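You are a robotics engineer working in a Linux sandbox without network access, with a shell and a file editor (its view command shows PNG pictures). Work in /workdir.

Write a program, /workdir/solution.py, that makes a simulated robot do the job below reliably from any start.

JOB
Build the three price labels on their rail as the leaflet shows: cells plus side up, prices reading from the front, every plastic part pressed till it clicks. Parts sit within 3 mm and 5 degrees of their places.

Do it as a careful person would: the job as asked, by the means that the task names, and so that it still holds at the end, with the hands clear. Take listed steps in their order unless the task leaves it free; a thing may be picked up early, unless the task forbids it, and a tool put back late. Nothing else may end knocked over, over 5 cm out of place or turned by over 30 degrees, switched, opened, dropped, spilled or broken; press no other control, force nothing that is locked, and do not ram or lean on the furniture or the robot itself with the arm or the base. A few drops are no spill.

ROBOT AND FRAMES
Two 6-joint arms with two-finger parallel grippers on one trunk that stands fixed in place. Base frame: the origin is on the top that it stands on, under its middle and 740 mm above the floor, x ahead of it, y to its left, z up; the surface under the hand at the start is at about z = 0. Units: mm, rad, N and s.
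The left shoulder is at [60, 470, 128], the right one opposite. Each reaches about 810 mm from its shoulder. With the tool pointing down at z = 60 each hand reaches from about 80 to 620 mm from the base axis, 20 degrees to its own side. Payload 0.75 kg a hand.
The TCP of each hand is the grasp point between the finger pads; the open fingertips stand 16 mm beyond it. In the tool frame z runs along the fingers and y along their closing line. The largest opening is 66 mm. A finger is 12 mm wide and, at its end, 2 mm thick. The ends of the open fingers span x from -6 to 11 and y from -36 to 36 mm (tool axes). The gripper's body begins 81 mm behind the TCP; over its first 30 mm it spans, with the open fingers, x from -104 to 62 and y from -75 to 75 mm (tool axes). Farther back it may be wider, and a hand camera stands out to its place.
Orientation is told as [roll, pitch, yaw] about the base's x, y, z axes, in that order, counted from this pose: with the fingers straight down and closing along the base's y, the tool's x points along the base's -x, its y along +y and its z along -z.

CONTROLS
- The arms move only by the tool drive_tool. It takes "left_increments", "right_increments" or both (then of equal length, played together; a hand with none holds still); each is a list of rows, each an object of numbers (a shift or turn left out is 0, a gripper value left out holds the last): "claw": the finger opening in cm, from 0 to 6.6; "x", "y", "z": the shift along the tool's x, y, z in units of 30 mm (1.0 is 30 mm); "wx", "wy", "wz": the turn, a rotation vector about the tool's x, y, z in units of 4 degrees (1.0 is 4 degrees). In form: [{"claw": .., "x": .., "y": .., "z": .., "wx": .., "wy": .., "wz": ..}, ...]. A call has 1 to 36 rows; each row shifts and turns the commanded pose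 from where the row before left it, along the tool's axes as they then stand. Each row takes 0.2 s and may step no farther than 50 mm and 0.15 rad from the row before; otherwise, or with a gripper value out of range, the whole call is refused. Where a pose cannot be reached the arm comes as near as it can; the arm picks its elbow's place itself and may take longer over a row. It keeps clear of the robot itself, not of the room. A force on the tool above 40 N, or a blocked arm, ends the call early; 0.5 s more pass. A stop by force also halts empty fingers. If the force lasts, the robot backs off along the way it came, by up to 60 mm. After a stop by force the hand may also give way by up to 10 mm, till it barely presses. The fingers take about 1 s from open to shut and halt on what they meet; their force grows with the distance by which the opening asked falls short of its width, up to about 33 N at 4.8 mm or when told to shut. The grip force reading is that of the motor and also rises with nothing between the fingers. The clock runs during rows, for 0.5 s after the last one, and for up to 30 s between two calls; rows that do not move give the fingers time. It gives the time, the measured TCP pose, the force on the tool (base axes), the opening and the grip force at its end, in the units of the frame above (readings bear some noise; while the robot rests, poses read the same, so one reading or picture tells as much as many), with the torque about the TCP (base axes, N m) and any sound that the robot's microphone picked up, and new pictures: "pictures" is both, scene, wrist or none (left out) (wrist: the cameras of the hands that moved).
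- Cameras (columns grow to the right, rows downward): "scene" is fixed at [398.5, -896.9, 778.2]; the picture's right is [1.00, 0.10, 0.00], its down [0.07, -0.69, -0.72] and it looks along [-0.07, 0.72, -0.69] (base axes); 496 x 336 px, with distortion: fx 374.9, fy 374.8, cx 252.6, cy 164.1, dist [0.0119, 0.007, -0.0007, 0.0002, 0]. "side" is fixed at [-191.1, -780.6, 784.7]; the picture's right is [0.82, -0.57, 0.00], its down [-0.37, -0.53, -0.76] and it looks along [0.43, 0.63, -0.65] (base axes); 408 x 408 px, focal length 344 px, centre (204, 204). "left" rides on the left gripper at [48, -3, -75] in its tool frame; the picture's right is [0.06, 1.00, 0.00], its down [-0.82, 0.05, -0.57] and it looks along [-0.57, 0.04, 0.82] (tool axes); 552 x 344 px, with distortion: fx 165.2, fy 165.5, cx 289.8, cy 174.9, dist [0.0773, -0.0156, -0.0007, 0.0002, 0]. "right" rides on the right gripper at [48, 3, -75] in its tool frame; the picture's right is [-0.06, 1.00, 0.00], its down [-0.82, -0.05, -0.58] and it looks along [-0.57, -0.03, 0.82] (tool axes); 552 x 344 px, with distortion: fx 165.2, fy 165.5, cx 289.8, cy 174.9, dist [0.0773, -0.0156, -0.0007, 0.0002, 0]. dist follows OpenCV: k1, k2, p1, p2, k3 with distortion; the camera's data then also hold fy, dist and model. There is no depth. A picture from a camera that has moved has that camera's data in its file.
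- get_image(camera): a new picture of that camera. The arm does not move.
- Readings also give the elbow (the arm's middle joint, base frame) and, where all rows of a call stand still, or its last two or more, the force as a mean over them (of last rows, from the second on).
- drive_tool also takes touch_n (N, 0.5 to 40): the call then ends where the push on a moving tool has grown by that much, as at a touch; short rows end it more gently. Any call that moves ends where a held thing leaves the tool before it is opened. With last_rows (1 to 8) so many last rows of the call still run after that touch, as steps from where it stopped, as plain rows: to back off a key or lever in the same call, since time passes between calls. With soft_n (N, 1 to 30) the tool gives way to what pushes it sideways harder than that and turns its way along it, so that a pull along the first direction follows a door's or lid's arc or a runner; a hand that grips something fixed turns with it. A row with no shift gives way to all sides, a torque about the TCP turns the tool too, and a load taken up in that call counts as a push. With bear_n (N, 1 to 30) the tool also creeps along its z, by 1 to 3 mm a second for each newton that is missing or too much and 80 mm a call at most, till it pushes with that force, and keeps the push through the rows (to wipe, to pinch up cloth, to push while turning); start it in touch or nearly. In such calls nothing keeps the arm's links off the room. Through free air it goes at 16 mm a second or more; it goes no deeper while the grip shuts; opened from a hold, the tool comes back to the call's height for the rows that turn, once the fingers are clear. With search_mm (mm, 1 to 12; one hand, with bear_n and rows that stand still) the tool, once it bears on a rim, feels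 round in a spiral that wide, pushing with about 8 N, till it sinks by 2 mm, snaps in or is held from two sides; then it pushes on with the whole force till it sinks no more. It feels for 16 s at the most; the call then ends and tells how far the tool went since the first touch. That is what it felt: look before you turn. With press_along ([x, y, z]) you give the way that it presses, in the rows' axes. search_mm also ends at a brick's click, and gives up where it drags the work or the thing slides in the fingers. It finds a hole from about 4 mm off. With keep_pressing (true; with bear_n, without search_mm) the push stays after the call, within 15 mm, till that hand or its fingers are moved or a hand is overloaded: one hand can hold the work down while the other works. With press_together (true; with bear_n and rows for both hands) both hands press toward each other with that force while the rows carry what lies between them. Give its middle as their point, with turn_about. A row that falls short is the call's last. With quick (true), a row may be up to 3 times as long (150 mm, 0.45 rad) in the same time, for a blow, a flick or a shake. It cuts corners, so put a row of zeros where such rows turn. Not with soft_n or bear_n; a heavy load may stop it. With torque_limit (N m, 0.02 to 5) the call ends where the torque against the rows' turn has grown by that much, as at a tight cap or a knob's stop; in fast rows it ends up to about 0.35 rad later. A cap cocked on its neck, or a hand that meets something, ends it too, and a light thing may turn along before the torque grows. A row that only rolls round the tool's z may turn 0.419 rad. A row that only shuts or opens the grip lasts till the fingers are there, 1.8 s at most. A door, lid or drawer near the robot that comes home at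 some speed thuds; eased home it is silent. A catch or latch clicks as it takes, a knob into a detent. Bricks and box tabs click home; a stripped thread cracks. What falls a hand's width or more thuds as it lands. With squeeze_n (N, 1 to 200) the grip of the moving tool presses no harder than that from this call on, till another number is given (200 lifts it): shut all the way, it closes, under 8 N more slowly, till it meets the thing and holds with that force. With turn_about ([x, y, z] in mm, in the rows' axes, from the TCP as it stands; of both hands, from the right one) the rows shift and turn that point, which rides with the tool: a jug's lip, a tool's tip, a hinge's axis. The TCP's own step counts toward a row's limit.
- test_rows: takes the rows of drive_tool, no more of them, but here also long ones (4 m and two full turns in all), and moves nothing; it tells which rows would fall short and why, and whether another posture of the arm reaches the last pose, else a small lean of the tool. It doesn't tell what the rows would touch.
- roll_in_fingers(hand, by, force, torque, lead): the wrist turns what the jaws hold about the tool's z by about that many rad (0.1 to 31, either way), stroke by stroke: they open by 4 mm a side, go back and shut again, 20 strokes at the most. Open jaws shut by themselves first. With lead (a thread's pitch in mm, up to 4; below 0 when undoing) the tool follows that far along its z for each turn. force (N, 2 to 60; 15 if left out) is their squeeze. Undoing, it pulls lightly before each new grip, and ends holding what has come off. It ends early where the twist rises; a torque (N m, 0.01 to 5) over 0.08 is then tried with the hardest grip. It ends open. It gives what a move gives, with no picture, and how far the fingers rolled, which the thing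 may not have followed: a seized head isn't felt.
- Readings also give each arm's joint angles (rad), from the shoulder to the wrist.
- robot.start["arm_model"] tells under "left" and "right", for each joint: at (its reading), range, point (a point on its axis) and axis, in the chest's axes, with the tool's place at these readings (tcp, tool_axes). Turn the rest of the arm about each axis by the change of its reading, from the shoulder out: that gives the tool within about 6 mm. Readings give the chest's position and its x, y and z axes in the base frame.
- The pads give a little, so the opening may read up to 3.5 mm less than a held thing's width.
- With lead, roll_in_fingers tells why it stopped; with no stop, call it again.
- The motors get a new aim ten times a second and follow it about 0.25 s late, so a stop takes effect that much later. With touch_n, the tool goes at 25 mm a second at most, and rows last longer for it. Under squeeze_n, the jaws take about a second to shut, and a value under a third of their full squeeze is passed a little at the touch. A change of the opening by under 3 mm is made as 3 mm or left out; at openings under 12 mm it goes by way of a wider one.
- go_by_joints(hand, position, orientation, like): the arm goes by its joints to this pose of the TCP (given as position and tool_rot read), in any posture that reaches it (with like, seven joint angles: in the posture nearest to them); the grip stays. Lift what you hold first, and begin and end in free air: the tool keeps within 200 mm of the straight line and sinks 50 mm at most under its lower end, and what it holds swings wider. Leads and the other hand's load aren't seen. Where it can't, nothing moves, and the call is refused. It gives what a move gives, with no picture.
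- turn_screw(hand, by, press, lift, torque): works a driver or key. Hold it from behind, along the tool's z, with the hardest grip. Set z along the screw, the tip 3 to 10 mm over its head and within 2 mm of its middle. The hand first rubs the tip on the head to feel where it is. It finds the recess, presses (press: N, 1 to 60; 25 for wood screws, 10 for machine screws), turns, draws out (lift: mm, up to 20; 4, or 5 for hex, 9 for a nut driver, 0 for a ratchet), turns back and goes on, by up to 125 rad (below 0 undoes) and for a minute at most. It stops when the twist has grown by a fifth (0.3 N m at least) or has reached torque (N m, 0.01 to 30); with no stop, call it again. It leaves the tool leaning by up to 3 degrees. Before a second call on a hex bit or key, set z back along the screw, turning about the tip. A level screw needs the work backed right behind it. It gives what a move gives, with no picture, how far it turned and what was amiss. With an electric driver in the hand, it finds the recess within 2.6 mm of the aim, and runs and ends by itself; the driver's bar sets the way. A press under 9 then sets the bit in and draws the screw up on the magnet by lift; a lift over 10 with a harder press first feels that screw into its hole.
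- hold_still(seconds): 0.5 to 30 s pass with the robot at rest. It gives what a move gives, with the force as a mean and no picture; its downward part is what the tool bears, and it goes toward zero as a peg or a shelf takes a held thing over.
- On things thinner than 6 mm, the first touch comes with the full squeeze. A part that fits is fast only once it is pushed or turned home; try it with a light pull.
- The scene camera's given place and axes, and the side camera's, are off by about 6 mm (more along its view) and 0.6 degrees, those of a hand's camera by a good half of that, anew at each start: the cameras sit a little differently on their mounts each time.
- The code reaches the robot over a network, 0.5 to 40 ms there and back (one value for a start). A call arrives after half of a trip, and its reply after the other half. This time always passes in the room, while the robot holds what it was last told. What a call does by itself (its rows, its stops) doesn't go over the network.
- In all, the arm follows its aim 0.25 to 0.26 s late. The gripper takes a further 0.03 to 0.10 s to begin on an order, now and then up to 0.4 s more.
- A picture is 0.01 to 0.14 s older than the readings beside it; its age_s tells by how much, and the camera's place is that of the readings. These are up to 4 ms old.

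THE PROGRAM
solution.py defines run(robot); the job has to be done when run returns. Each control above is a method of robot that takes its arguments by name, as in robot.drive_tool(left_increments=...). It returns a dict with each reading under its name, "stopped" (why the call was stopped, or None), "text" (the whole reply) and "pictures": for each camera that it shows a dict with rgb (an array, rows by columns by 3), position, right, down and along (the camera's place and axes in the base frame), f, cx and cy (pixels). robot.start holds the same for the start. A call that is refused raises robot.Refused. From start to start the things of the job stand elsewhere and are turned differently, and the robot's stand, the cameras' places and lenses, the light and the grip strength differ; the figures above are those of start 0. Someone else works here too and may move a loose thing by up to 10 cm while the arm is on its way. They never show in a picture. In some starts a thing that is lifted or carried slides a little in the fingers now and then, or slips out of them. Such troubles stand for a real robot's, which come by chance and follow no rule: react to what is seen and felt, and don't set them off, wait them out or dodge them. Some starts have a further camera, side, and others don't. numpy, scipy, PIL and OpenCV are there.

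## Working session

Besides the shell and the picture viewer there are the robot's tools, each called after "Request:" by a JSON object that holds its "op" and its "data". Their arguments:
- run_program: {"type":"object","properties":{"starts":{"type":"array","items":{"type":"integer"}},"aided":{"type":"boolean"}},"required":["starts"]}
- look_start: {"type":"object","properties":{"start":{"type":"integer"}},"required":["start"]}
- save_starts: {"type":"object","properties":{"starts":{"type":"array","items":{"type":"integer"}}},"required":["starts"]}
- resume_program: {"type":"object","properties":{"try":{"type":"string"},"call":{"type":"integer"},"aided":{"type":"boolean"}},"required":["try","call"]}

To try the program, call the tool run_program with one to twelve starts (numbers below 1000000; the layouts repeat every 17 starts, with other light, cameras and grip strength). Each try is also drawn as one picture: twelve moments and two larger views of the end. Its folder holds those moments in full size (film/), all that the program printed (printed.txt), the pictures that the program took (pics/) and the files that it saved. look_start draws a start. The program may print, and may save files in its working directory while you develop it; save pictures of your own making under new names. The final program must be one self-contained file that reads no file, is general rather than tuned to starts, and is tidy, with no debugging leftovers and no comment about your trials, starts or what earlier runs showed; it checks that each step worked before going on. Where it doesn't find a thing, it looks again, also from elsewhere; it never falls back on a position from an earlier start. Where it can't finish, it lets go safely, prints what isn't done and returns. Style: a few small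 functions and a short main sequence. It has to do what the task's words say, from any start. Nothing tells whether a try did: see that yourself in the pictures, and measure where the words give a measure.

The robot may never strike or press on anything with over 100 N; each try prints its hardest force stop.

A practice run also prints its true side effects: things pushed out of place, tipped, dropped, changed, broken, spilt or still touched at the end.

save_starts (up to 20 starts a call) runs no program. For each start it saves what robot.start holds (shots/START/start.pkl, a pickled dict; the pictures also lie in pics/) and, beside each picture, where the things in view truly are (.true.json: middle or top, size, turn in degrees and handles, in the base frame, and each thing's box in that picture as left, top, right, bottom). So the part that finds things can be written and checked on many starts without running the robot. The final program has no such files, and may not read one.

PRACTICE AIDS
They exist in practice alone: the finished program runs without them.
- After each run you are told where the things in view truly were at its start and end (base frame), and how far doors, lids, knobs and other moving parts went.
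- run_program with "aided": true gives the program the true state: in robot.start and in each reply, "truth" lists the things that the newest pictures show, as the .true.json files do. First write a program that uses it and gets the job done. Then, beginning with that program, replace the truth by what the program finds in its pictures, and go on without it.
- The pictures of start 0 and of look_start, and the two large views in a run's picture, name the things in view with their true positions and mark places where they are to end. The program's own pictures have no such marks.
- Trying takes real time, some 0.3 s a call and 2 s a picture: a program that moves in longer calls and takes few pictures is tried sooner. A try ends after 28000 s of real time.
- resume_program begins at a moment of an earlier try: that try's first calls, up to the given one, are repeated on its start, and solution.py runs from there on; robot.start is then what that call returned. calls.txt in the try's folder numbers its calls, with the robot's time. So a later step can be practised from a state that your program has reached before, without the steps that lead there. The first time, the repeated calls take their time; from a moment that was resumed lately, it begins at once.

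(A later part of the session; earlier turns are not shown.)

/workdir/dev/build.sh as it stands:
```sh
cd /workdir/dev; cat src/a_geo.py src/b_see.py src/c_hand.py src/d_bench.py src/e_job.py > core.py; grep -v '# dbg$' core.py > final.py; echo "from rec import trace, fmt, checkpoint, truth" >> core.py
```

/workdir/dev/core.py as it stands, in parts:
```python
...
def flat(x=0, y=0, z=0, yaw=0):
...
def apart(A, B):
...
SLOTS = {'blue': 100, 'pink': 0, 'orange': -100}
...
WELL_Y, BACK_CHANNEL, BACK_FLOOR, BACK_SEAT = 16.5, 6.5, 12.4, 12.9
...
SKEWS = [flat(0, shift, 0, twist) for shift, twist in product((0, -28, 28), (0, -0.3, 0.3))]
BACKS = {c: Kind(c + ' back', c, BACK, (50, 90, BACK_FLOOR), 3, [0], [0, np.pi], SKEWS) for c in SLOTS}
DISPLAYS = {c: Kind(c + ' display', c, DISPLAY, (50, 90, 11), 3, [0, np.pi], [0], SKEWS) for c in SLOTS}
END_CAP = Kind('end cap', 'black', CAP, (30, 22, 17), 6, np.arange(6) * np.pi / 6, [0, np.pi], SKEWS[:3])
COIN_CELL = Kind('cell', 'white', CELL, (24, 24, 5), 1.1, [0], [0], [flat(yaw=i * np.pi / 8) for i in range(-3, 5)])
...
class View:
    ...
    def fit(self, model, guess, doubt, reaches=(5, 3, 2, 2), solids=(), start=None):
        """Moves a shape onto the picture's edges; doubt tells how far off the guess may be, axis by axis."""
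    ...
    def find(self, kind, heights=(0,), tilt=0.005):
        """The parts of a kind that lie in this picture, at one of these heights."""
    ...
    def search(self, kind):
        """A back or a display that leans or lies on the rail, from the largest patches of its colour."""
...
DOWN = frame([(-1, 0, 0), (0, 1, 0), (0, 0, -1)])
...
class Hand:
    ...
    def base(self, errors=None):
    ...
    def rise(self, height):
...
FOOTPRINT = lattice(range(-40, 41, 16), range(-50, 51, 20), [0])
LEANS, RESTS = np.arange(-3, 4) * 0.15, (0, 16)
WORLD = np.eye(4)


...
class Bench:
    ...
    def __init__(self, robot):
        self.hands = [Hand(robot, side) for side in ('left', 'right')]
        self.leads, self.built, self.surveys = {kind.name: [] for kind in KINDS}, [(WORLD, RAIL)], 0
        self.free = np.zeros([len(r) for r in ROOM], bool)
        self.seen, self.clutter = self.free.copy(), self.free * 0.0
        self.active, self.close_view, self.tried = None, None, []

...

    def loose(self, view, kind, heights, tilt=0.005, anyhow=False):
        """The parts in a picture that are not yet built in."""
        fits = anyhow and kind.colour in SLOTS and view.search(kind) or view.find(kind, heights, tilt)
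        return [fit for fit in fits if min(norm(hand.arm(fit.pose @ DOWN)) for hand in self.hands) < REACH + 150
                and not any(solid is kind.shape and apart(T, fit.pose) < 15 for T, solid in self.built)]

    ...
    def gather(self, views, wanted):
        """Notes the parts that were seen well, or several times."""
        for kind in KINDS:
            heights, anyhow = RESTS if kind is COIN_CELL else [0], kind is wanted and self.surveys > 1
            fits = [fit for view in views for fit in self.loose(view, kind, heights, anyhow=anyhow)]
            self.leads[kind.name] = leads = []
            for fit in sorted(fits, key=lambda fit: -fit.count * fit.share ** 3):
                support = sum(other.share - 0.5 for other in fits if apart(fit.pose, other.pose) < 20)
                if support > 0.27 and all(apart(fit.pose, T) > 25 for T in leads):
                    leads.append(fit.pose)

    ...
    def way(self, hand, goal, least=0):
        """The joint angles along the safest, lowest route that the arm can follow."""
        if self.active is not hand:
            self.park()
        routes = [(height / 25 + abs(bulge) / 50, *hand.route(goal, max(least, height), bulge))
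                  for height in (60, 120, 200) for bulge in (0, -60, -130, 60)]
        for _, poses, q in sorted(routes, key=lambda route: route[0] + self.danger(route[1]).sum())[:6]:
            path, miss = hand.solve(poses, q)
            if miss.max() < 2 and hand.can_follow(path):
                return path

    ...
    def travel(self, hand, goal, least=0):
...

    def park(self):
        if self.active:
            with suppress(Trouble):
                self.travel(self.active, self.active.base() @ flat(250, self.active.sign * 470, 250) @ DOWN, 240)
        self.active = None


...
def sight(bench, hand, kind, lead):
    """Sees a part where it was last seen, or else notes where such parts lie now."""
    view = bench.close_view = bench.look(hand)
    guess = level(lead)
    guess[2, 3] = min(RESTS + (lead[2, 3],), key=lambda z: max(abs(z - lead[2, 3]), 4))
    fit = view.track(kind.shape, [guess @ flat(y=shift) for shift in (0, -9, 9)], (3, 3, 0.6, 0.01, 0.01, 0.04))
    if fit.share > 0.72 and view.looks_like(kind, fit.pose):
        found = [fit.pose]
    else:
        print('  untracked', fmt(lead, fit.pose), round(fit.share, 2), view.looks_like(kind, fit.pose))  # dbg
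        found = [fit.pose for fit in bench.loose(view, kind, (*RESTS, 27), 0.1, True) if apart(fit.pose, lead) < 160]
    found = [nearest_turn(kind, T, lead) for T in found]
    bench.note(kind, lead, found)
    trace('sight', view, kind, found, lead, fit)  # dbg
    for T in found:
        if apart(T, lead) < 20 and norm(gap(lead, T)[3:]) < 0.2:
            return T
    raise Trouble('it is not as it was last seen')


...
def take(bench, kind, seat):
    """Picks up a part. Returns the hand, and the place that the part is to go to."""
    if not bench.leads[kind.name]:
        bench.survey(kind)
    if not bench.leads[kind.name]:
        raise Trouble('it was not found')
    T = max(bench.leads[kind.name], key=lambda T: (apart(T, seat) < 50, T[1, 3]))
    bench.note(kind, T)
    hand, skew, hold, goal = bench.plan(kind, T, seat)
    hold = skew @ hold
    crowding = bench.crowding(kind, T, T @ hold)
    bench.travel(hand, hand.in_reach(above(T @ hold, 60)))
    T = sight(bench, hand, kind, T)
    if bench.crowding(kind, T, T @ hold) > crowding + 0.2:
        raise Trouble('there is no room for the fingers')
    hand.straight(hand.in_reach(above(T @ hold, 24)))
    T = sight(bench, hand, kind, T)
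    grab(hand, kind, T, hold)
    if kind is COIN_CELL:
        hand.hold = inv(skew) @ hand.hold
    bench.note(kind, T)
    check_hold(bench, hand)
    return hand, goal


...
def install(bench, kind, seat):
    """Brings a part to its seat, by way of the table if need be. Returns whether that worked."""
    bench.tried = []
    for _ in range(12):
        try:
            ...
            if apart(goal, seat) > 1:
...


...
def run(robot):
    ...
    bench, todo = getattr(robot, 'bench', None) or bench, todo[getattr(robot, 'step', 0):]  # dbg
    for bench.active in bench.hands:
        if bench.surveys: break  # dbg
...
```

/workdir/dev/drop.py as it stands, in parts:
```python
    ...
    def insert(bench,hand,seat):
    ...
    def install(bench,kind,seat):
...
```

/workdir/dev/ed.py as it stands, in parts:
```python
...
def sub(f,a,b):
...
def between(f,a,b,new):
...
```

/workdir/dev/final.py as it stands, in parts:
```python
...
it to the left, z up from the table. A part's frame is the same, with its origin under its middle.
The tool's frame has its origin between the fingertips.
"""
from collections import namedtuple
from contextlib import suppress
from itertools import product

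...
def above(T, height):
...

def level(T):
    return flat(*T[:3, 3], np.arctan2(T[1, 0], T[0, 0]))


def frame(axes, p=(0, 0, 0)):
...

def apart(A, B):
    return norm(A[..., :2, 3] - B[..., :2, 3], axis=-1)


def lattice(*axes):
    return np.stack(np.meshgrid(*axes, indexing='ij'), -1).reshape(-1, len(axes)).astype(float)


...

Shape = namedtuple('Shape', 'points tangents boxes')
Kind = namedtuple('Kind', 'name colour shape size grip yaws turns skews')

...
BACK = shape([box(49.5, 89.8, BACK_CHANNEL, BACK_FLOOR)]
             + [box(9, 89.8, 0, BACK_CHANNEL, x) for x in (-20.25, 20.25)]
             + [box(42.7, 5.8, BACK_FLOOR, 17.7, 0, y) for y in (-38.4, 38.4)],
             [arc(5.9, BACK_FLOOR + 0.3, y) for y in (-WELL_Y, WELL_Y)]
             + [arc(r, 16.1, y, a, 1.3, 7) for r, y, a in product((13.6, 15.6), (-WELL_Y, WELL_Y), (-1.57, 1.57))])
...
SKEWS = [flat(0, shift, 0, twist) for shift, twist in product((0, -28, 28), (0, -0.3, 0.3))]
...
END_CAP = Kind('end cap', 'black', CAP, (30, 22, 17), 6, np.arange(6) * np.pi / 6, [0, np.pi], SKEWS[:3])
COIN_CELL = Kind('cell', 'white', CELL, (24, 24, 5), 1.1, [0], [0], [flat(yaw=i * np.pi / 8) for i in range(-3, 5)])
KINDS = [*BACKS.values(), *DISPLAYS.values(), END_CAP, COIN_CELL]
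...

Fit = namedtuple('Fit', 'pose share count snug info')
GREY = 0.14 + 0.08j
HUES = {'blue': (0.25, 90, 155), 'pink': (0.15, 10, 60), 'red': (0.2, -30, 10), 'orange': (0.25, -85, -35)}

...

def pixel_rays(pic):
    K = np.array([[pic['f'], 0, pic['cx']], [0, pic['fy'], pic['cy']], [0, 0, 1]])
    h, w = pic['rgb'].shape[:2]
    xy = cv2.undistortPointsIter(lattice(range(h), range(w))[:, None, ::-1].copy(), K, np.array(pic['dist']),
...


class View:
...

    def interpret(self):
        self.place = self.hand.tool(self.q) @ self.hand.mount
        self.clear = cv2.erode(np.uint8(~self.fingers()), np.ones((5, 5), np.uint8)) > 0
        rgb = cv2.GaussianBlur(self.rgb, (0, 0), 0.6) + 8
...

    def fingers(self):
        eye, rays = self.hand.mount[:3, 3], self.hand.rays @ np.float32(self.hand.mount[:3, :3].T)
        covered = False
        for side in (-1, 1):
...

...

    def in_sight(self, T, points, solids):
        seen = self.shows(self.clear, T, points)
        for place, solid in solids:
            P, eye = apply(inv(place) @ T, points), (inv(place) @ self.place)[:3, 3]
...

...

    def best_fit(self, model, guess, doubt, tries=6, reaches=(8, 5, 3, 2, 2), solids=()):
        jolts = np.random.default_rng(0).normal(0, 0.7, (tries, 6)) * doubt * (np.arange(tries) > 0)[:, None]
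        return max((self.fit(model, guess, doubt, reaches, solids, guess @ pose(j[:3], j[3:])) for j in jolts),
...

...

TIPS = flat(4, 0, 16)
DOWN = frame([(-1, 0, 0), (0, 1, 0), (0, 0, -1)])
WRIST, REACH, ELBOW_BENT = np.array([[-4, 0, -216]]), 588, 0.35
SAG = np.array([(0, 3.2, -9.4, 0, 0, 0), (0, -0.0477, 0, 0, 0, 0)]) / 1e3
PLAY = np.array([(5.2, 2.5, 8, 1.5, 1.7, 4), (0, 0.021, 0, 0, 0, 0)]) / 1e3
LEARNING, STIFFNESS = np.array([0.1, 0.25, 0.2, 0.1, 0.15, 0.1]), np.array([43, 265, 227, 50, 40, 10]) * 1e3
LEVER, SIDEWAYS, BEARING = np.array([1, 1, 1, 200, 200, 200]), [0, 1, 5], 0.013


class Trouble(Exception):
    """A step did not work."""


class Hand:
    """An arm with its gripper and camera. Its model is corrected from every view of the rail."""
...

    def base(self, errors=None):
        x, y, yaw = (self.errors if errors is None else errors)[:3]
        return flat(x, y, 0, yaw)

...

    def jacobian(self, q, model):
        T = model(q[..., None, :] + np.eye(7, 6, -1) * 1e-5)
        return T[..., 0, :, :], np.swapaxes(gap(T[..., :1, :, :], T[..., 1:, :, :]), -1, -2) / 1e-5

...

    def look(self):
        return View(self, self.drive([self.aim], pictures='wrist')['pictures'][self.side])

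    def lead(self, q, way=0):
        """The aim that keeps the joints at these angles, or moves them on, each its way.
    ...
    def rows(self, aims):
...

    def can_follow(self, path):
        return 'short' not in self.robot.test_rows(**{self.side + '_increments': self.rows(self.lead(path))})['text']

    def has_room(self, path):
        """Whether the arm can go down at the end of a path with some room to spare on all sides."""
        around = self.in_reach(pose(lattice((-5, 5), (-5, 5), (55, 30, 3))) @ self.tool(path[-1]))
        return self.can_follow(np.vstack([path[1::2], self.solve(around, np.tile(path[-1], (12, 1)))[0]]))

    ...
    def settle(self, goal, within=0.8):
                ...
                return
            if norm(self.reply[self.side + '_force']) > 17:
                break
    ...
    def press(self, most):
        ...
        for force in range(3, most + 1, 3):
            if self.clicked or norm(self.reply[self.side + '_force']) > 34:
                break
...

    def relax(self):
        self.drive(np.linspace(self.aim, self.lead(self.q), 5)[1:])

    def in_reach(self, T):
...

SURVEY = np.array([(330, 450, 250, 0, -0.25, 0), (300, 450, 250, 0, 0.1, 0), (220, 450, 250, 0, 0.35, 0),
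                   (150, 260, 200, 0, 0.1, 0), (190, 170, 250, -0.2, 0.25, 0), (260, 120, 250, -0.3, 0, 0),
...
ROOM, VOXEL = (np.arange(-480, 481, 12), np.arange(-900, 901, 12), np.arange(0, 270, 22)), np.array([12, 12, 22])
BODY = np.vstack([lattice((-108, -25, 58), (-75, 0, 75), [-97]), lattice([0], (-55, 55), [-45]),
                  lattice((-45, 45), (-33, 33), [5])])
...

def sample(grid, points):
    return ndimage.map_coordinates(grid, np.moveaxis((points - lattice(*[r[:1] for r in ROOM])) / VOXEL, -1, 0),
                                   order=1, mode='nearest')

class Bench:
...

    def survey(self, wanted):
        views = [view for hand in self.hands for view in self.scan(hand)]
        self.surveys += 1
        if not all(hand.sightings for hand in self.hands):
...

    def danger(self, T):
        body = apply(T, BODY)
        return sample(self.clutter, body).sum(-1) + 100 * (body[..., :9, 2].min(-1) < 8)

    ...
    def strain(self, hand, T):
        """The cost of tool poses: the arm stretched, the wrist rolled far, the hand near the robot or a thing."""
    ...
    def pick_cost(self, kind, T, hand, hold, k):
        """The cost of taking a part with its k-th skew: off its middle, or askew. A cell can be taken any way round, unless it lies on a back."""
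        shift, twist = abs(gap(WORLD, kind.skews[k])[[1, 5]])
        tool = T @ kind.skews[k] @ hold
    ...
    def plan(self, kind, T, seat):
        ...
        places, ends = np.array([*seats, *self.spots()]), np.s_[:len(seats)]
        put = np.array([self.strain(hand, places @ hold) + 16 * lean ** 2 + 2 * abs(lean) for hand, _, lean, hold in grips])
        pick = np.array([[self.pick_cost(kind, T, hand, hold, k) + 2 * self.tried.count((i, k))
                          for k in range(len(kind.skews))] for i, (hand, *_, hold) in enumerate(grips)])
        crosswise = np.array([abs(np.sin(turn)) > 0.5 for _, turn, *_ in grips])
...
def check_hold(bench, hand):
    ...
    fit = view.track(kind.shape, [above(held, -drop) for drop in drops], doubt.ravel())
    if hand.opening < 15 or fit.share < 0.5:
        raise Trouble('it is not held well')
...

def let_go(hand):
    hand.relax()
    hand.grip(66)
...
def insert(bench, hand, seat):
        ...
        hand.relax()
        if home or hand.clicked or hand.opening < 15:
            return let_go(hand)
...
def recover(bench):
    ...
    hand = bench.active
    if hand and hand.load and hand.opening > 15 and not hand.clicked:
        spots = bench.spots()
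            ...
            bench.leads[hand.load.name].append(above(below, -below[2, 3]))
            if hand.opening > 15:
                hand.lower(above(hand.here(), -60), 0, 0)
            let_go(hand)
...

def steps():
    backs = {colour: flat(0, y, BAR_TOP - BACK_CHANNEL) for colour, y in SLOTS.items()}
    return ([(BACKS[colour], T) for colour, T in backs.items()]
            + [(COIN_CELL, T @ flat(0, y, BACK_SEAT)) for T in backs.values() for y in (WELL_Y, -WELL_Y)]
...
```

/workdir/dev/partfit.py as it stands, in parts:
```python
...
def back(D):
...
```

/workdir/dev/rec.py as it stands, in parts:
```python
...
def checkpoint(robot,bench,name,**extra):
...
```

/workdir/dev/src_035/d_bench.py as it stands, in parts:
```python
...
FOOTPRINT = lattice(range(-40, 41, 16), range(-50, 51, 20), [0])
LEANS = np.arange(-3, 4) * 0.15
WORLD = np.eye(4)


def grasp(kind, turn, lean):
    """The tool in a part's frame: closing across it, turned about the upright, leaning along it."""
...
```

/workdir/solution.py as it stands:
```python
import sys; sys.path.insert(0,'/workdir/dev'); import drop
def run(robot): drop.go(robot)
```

```bash
cd /workdir && cat dev/ed.py && cat dev/stub.py && cat dev/rec.py && cat dev/sol_stub.py && cp -r dev/src dev/src_040
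```

```text
A,B,C,D,E=['/workdir/dev/src/%s.py'%n for n in 'a_geo b_see c_hand d_bench e_job'.split()]
def sub(f,a,b):
    s=open(f).read(); assert s.count(a)==1,(f,a,s.count(a)); open(f,'w').write(s.replace(a,b))
def between(f,a,b,new):
    s=open(f).read(); i=s.index(a); j=s.index(b,i+1) if b else len(s); open(f,'w').write(s[:i]+new+s[j:])
import sys,contextlib,traceback,time
sys.path.insert(0,'/workdir/dev')
import core
from rec import *
def go(robot,resume=None,step=0):
    R=Rec(robot); R.step=step; R.bench=None; t=time.process_time()
    if resume: R.bench=restore(R,*resume)[0]; R.start=R.first
    with open('out.txt','w',buffering=1) as f, contextlib.redirect_stdout(f):
        try: core.run(R); res='end'
        except Exception: traceback.print_exc(file=f); res='CRASH '+traceback.format_exc()[-200:]
        finally: R.save()
    print(res,'cpu %.0f'%(time.process_time()-t),[l.strip()[:70] for l in open('out.txt') if l[0].isalpha() and ': ' in l and 'SURVEY' not in l][:8])
"""dev only: records the calls"""
import pickle, numpy as np, re, time
np.set_printoptions(precision=2,suppress=True,linewidth=200)
class Rec:
    def __init__(s,robot): s.robot=robot; s.start=robot.start; s.Refused=robot.Refused; s.log=[]; s.n0=0; s.first=robot.start
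    def __getattr__(s,name):
        f=getattr(s.robot,name)
        def g(**kw):
            r=f(**kw); s.log.append((name,kw,r))
            extra=[l for l in r.get('text','').split('\n') if not re.match(r'(left|right)(_| joints)|chest|time_s',l)]
            if extra and name!='test_rows': print('   #%d'%(s.n0+len(s.log)),name,' | '.join(extra)[:400])
            return r
        return g
    def save(s): pickle.dump((s.start,s.log),open('log.pkl','wb'))
import copy,os
def checkpoint(robot,bench,name,**extra):
    hs=[(h.robot,h.rays) for h in bench.hands]
    for h in bench.hands: h.robot=h.rays=None
    n=getattr(robot,'n0',0)+len(robot.log)
    pickle.dump((bench,extra,n,getattr(robot,'first',robot.start)),open(f'ck_{name}.pkl','wb')); print('CHECKPOINT',name,n)
    for h,(a,b) in zip(bench.hands,hs): h.robot,h.rays=a,b
def restore(robot,run,name):
    import core
    bench,extra,robot.n0,robot.first=pickle.load(open(f'/workdir/runs/{run}/ck_{name}.pkl','rb'))
    for h in bench.hands: h.robot=robot; h.rays=core.pixel_rays(robot.first['pictures'][h.side]); h.note(robot.start)
    return bench,extra
def show(name,v,items,solids=(),scale=2):
    import off,cv2
    cv2.imwrite(name+'.png',off.draw(v,items,scale,solids))
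def fmt(A,B):
    import core
    return core.gap(A,B)*[1,1,1,57.3,57.3,57.3]
NT=[0]
def trace(tag,v,kind,found,ref,fit=None):
    import core,off,cv2
    h=v.hand; n=h.robot.n0+len(h.robot.log); r=getattr(v,'railfit',None)
    rs=' rail %s %.2f/%d'%(fmt(np.eye(4),r.pose),r.share,r.count) if getattr(v,'aligned',0) else ' norail'+(' %.2f/%d'%(r.share,r.count) if r else '')
    near=sorted(found,key=lambda T:core.apart(T,ref))[:1]
    print('  #%d'%n,tag,h.side[0],len(found),*[fmt(ref,T) for T in near],'%.2f/%d'%(fit.share,fit.count) if fit else '','w%.1f'%h.opening,rs)
    items=[(T,kind.shape,(0,255,0)) for T in found]+([(np.eye(4),getattr(v,'work',core.RAIL),(0,0,255))] if getattr(v,'aligned',0) else [])
    cv2.imwrite('t%04d_%s.jpg'%(n,tag),off.draw(v,items,2,[(T,kind.shape) for T in found]))
    pickle.dump((tag,kind.name,found,ref,v.place,v.opening,v.pic,h.side,h.mount,h.table,h.hold),open('t%04d.pkl'%n,'wb'))
def truth(hand,kind,seat):
    t=[x for x in hand.reply.get('truth',[]) if kind.name.split()[-1] in x['name'] and 'holder' not in x['name']]
    p=hand.reply[hand.side+'_position']
    if t: x=min(t,key=lambda x:np.hypot(x['centre'][0]-p[0],x['centre'][1]-p[1])); print('  TRUTH',x['centre'],x['yaw'],x['tilt'],x['foot_top_z'])
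import sys; sys.path.insert(0,'/workdir/dev'); import stub
def run(robot): stub.go(robot)
```

```bash
cd /workdir && cat > /tmp/e1.py <<'EOF'
import sys; sys.path.insert(0,'/workdir/dev')
from ed import *
# search only near where the part was last sought
sub(D,'''    def loose(self, view, kind, heights, tilt=0.005, anyhow=False):
        """The parts in a picture that are not yet built in."""
        fits = anyhow and kind.colour in SLOTS and view.search(kind) or view.find(kind, heights, tilt)
''','''    def loose(self, view, kind, heights, tilt=0.005, near=None):
        """The parts in a picture that are not yet built in; near a given place, a leaning one comes first."""
        fits = view.search(kind) if near is not None and kind.colour in SLOTS else []
        fits = [fit for fit in fits if apart(fit.pose, near) < ASTRAY] or view.find(kind, heights, tilt)
''')
sub(D,'''            heights, anyhow = RESTS if kind is COIN_CELL else [0], kind is wanted and self.surveys > 1
            fits = [fit for view in views for fit in self.loose(view, kind, heights, anyhow=anyhow)]
''','''            heights, near = RESTS if kind is COIN_CELL else [0], self.sought if kind is wanted else None
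            fits = [fit for view in views for fit in self.loose(view, kind, heights, near=near)]
''')
sub(D,"self.active, self.close_view, self.tried = None, None, []","self.active, self.close_view, self.sought, self.tried = None, None, None, []")
sub(D,"LEANS, RESTS = np.arange(-3, 4) * 0.15, (0, 16)\nWORLD = np.eye(4)\n",
"""LEANS = np.arange(-3, 4) * 0.15
RESTS = (0, 16)  # a cell lies on the table or on its holder
ASTRAY = 160  # how far from its last place a part is looked for
WORLD = np.eye(4)
""")
sub(E,"bench.loose(view, kind, (*RESTS, 27), 0.1, True) if apart(fit.pose, lead) < 160]","bench.loose(view, kind, (*RESTS, 27), 0.1, lead)\n                 if apart(fit.pose, lead) < ASTRAY]")
sub(E,"    T = max(bench.leads[kind.name], key=lambda T: (apart(T, seat) < 50, T[1, 3]))\n","    T = bench.sought = max(bench.leads[kind.name], key=lambda T: (apart(T, seat) < 50, T[1, 3]))\n")
sub(E,"    bench.tried = []\n","    bench.sought, bench.tried = None, []\n")
# parking
between(D,"    def park(self):",None,'''    def park(self, hand):
        """Moves a hand up and out of the way."""
        for _ in range(3 if hand else 0):
            try:
                self.travel(hand, hand.base() @ flat(250, hand.sign * 470, 250) @ DOWN, 240)
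                break
            except Trouble:
                with suppress(Trouble):
                    hand.rise(60)
        self.active = None
''')
sub(D,'''        if self.active is not hand:
            self.park()
''','''        if self.active is not hand:
            self.park(self.active)
''')
between(E,"    for bench.active in bench.hands:",None,'''    for hand in bench.hands:
        if bench.surveys: break  # dbg
        bench.park(hand)
    while todo and install(bench, *todo[0]):
        todo.pop(0)
        checkpoint(robot, bench, 's%d' % (14 - len(todo)))  # dbg
    bench.park(bench.active)
    for kind, seat in todo:
        print(f'Not done: {kind.name} at {seat[1, 3]:.0f} mm along the rail')
''')
sub(A,"(50, 90, BACK_FLOOR), 3,","(50, 90, BACK_FLOOR), 2,")
sub(A,"(50, 90, 11), 3,","(50, 90, 11), 2.2,")
EOF
python /tmp/e1.py && grep -n "park" dev/src/*.py dev/drop.py
```

```text
dev/src/d_bench.py:154:            self.park(self.active)
dev/src/d_bench.py:222:    def park(self, hand):
dev/src/e_job.py:252:        bench.park(hand)
dev/src/e_job.py:256:    bench.park(bench.active)
```

```bash
cd /workdir && cat > /tmp/e2.py <<'EOF'
import sys; sys.path.insert(0,'/workdir/dev')
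from ed import *
# ---- a
sub(A,'''The tool's frame has its origin between the fingertips.
"""''','''The tool's frame has its origin between the fingertips.

The arms are soft and their readings are off, so each part and the rail are measured from close by,
by fitting their edges, and the last millimetres are gone by feel.
"""''')
sub(A,'''def level(T):
    return''','''def level(T):
    """The pose without its tilt."""
    return''')
sub(A,'''def apart(A, B):
    return''','''def apart(A, B):
    """The distance as seen from above."""
    return''')
sub(A,'''def lattice(*axes):
    return''','''def lattice(*axes):
    """All the points that take one value from each axis."""
    return''')
sub(A,'''Shape = namedtuple('Shape', 'points tangents boxes')
Kind = namedtuple''','''# Points on a thing's edges, the edges' directions there, and the boxes that hide what is behind them.
Shape = namedtuple('Shape', 'points tangents boxes')
# grip: the fingertips' height over the part's foot; yaws: the turns to try when fitting it to a patch
# of its colour; turns: those that leave it alike; skews: the ways to take it off its middle or askew.
Kind = namedtuple''')
sub(A,'''BACKS = {c: Kind(c + ' back', c, BACK, (50, 90, BACK_FLOOR), 2, [0], [0, np.pi], SKEWS) for c in SLOTS}''',
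'''TWISTS = [flat(yaw=i * np.pi / 8) for i in range(-3, 5)]
BACKS = {c: Kind(c + ' back', c, BACK, (50, 90, BACK_FLOOR), 2, [0], [0, np.pi], SKEWS) for c in SLOTS}''')
sub(A,"1.1, [0], [0], [flat(yaw=i * np.pi / 8) for i in range(-3, 5)])","1.1, [0], [0], TWISTS)")
# ---- b
sub(B,'''Fit = namedtuple('Fit', 'pose share count snug info')
GREY = 0.14 + 0.08j
HUES''','''# share, count: the edge points that found an edge; snug: how closely; info: the pose's inverse covariance.
Fit = namedtuple('Fit', 'pose share count snug info')
# A tint is log(red / green) + i log(blue / green), counted from the table's. A hue is its angle round grey.
GREY = 0.14 + 0.08j
HUES''')
sub(B,'''def pixel_rays(pic):
''','''def pixel_rays(pic):
    """Each pixel's direction in the camera's axes."""
''')
sub(B,'''    def interpret(self):
''','''    def interpret(self):
        """Places the camera by the hand's present model, and sorts the pixels by colour."""
''')
sub(B,'''    def fingers(self):
''','''    def fingers(self):
        """The pixels that the hand itself covers."""
''')
sub(B,'''    def in_sight(self, T, points, solids):
''','''    def in_sight(self, T, points, solids):
        """Which of the points are hidden neither by the hand nor by these solids."""
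''')
sub(B,'''    def best_fit(self, model, guess, doubt, tries=6, reaches=(8, 5, 3, 2, 2), solids=()):
''','''    def best_fit(self, model, guess, doubt, tries, reaches=(8, 5, 3, 2, 2), solids=()):
        """The fullest fit from several poses round a guess."""
''')
# ---- c
between(C,"TIPS = flat(4, 0, 16)","class Trouble",'''TIPS = flat(4, 0, 16)
DOWN = frame([(-1, 0, 0), (0, 1, 0), (0, 0, -1)])
WRIST, REACH, ELBOW_BENT = np.array([[-4, 0, -216]]), 588, 0.35
# What weight and friction take from each joint's aim (rad): a fixed part, and a part per mm of reach.
SAG = np.array([(0, 3.2, -9.4, 0, 0, 0), (0, -0.0477, 0, 0, 0, 0)]) / 1e3
PLAY = np.array([(5.2, 2.5, 8, 1.5, 1.7, 4), (0, 0.021, 0, 0, 0, 0)]) / 1e3
LEARNING = np.array([0.1, 0.25, 0.2, 0.1, 0.15, 0.1])  # the share of a joint's miss that its next aim makes up for
STIFFNESS = np.array([43, 265, 227, 50, 40, 10]) * 1e3  # N mm / rad
BEARING = 0.013  # the shoulder's aim leads by this much at most while it feels its way down
LEVER = np.array([1, 1, 1, 200, 200, 200])  # weighs turns against shifts
SIDEWAYS = [0, 1, 5]


''')
sub(C,'''    def base(self, errors=None):
''','''    def base(self, errors=None):
        """The robot's base in the rail's frame."""
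''')
sub(C,'''    def jacobian(self, q, model):
''','''    def jacobian(self, q, model):
        """A model's pose, and how each joint moves it in its own axes."""
''')
sub(C,'''    def can_follow(self, path):
        return 'short' not in self.robot.test_rows(**{self.side + '_increments': self.rows(self.lead(path))})['text']
''','''    def can_follow(self, path):
        try:
            reply = self.robot.test_rows(**{self.side + '_increments': self.rows(self.lead(path))})
        except self.robot.Refused:
            return False
        return 'short' not in reply['text']
''')
sub(C,'''    def look(self):
        return View''','''    def force(self):
        return norm(self.reply[self.side + '_force'])

    def is_empty(self):
        return self.opening < 15

    def look(self):
        return View''')
sub(C,"if norm(self.reply[self.side + '_force']) > 17:","if self.force() > 17:")
sub(C,"if self.clicked or norm(self.reply[self.side + '_force']) > 34:","if self.clicked or self.force() > 34:")
sub(C,'''    def relax(self):
''','''    def relax(self):
        """Takes the aim back to where the arm is, so that it presses on nothing."""
''')
sub(C,"    def is_empty(self):\n        return self.opening < 15\n","    def has_shut(self):\n        \"\"\"Whether the fingers are too close for any part to be between them.\"\"\"\n        return self.opening < 15\n")
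sub(E,"if hand.opening < 15 or fit.share < 0.5:","if hand.has_shut() or fit.share < 0.5:")
sub(E,"if home or hand.clicked or hand.opening < 15:","if home or hand.clicked or hand.has_shut():")
sub(E,"if hand and hand.load and hand.opening > 15 and not hand.clicked:","if hand and hand.load and not hand.has_shut() and not hand.clicked:")
sub(E,"            if hand.opening > 15:\n","            if not hand.has_shut():\n")
# ---- d
sub(D,"SURVEY = np.array(","# Where the left hand looks from (base frame: position, rotation vector); the right one mirrors it.\nSURVEY = np.array(")
sub(D,"BODY = np.vstack(","# Points of the hand that must keep clear of things, and those that must keep clear of the robot.\nBODY = np.vstack(")
sub(D,'''def sample(grid, points):
''','''def sample(grid, points):
    """A grid over the room, read at these points."""
''')
sub(D,'''    def survey(self, wanted):
''','''    def survey(self, wanted):
        """Looks the whole table over with both hands."""
''')
sub(D,'''    def danger(self, T):
''','''    def danger(self, T):
        """How deep the hand is in clutter or in the table at these poses."""
''')
sub(D,'''        """The cost of taking a part with its k-th skew: off its middle, or askew. A cell can be taken any way round, unless it lies on a back."""
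''','''        """The cost of taking a part with its k-th skew. A cell can be taken any way round, unless it is on a back."""
''')
sub(D,'''        put = np.array([self.strain(hand, places @ hold) + 16 * lean ** 2 + 2 * abs(lean) for hand, _, lean, hold in grips])
''','''        put = np.array([self.strain(hand, places @ hold) + 16 * lean ** 2 + 2 * abs(lean)
                        for hand, _, lean, hold in grips])
''')
sub(E,'''def steps():
''','''def steps():
    """The parts and their seats, in the leaflet's order."""
''')
sub(E,'''def let_go(hand):
''','''def let_go(hand):
''')
EOF
python /tmp/e2.py && sh dev/build.sh && awk 'length>120{print FILENAME": "FNR": "length}' dev/final.py; python -m pyflakes dev/final.py 2>&1 | head; python -c "
import sys; sys.path.insert(0,'dev'); import final; print('ok')"; grep -n "best_fit(" dev/src/*.py; grep -n "print\|dbg\|open(" dev/final.py; wc -l dev/final.py
```

```text
python3.13: No module named pyflakes
ok
dev/src/b_see.py:144:    def best_fit(self, model, guess, doubt, tries, reaches=(8, 5, 3, 2, 2), solids=()):
dev/src/b_see.py:152:        fits = [self.best_fit(model, guess, doubt, 3, (6, 4, 3, 2, 1.5)) for guess in guesses]
dev/src/c_hand.py:101:        found = view.best_fit(tips, np.eye(4), (4, 4, 4, 1e-4, 1e-4, 1e-4), 8, (14, 10, 6, 3, 2))
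dev/src/d_bench.py:48:            fits.append(view.best_fit(work, WORLD, (2, 2, 2, 0.008, 0.008, 0.008), 3, solids=cover))
dev/src/d_bench.py:50:            fits += [view.best_fit(work, T, (8, 8, 12, 0.05, 0.05, 0.02), 10, (12, 8, 5, 3, 2, 2), cover)
dev/src/e_job.py:188:        fit = view.best_fit(kind.shape, seat, (1.5, 1.5, 0.7, 0.02, 0.02, 0.02), 3, (5, 3, 2, 2))
1130:            print(f'{kind.name}: {why}')
1152:        print(f'Not done: {kind.name} at {seat[1, 3]:.0f} mm along the rail')
1152 dev/final.py
```

```bash
cd /workdir && cat > /tmp/unused.py <<'EOF'
import ast,re,collections
src=open('/workdir/dev/final.py').read(); t=ast.parse(src)
names=set()
for n in ast.walk(t):
    if isinstance(n,(ast.FunctionDef,ast.ClassDef)): names.add(n.name)
    if isinstance(n,ast.Name) and isinstance(n.ctx,ast.Store): names.add(n.id)
    if isinstance(n,ast.Attribute) and isinstance(n.ctx,ast.Store): names.add(n.attr)
    if isinstance(n,ast.arg): names.add(n.arg)
    if isinstance(n,ast.alias): names.add(n.asname or n.name)
for n in sorted(names):
    if len(re.findall(r'\b'+n+r'\b',src))<2: print('once',n)
for f in ast.walk(t):
    if isinstance(f,ast.FunctionDef):
        st={n.id for n in ast.walk(f) if isinstance(n,ast.Name) and isinstance(n.ctx,ast.Store)}|{a.arg for a in f.args.args}
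        ld={n.id for n in ast.walk(f) if isinstance(n,ast.Name) and isinstance(n.ctx,ast.Load)}
        if st-ld-{'_','self'}: print(f.name,st-ld-{'_','self'})
print(sorted(((f.end_lineno-f.lineno+1,f.name) for f in ast.walk(t) if isinstance(f,ast.FunctionDef)),reverse=True)[:8])
EOF
python /tmp/unused.py; cp dev/final.py solution.py; cp dev/final.py dev/sol_041.py; python -c "print([(s,s%17) for s in range(102,130)])"
```

```text
[(30, 'plan'), (23, 'take'), (21, 'tamp'), (21, 'fit'), (20, 'solve'), (19, 'settle'), (19, 'scan'), (19, 'install')]
[(102, 0), (103, 1), (104, 2), (105, 3), (106, 4), (107, 5), (108, 6), (109, 7), (110, 8), (111, 9), (112, 10), (113, 11), (114, 12), (115, 13), (116, 14), (117, 15), (118, 16), (119, 0), (120, 1), (121, 2), (122, 3), (123, 4), (124, 5), (125, 6), (126, 7), (127, 8), (128, 9), (129, 10)]
```

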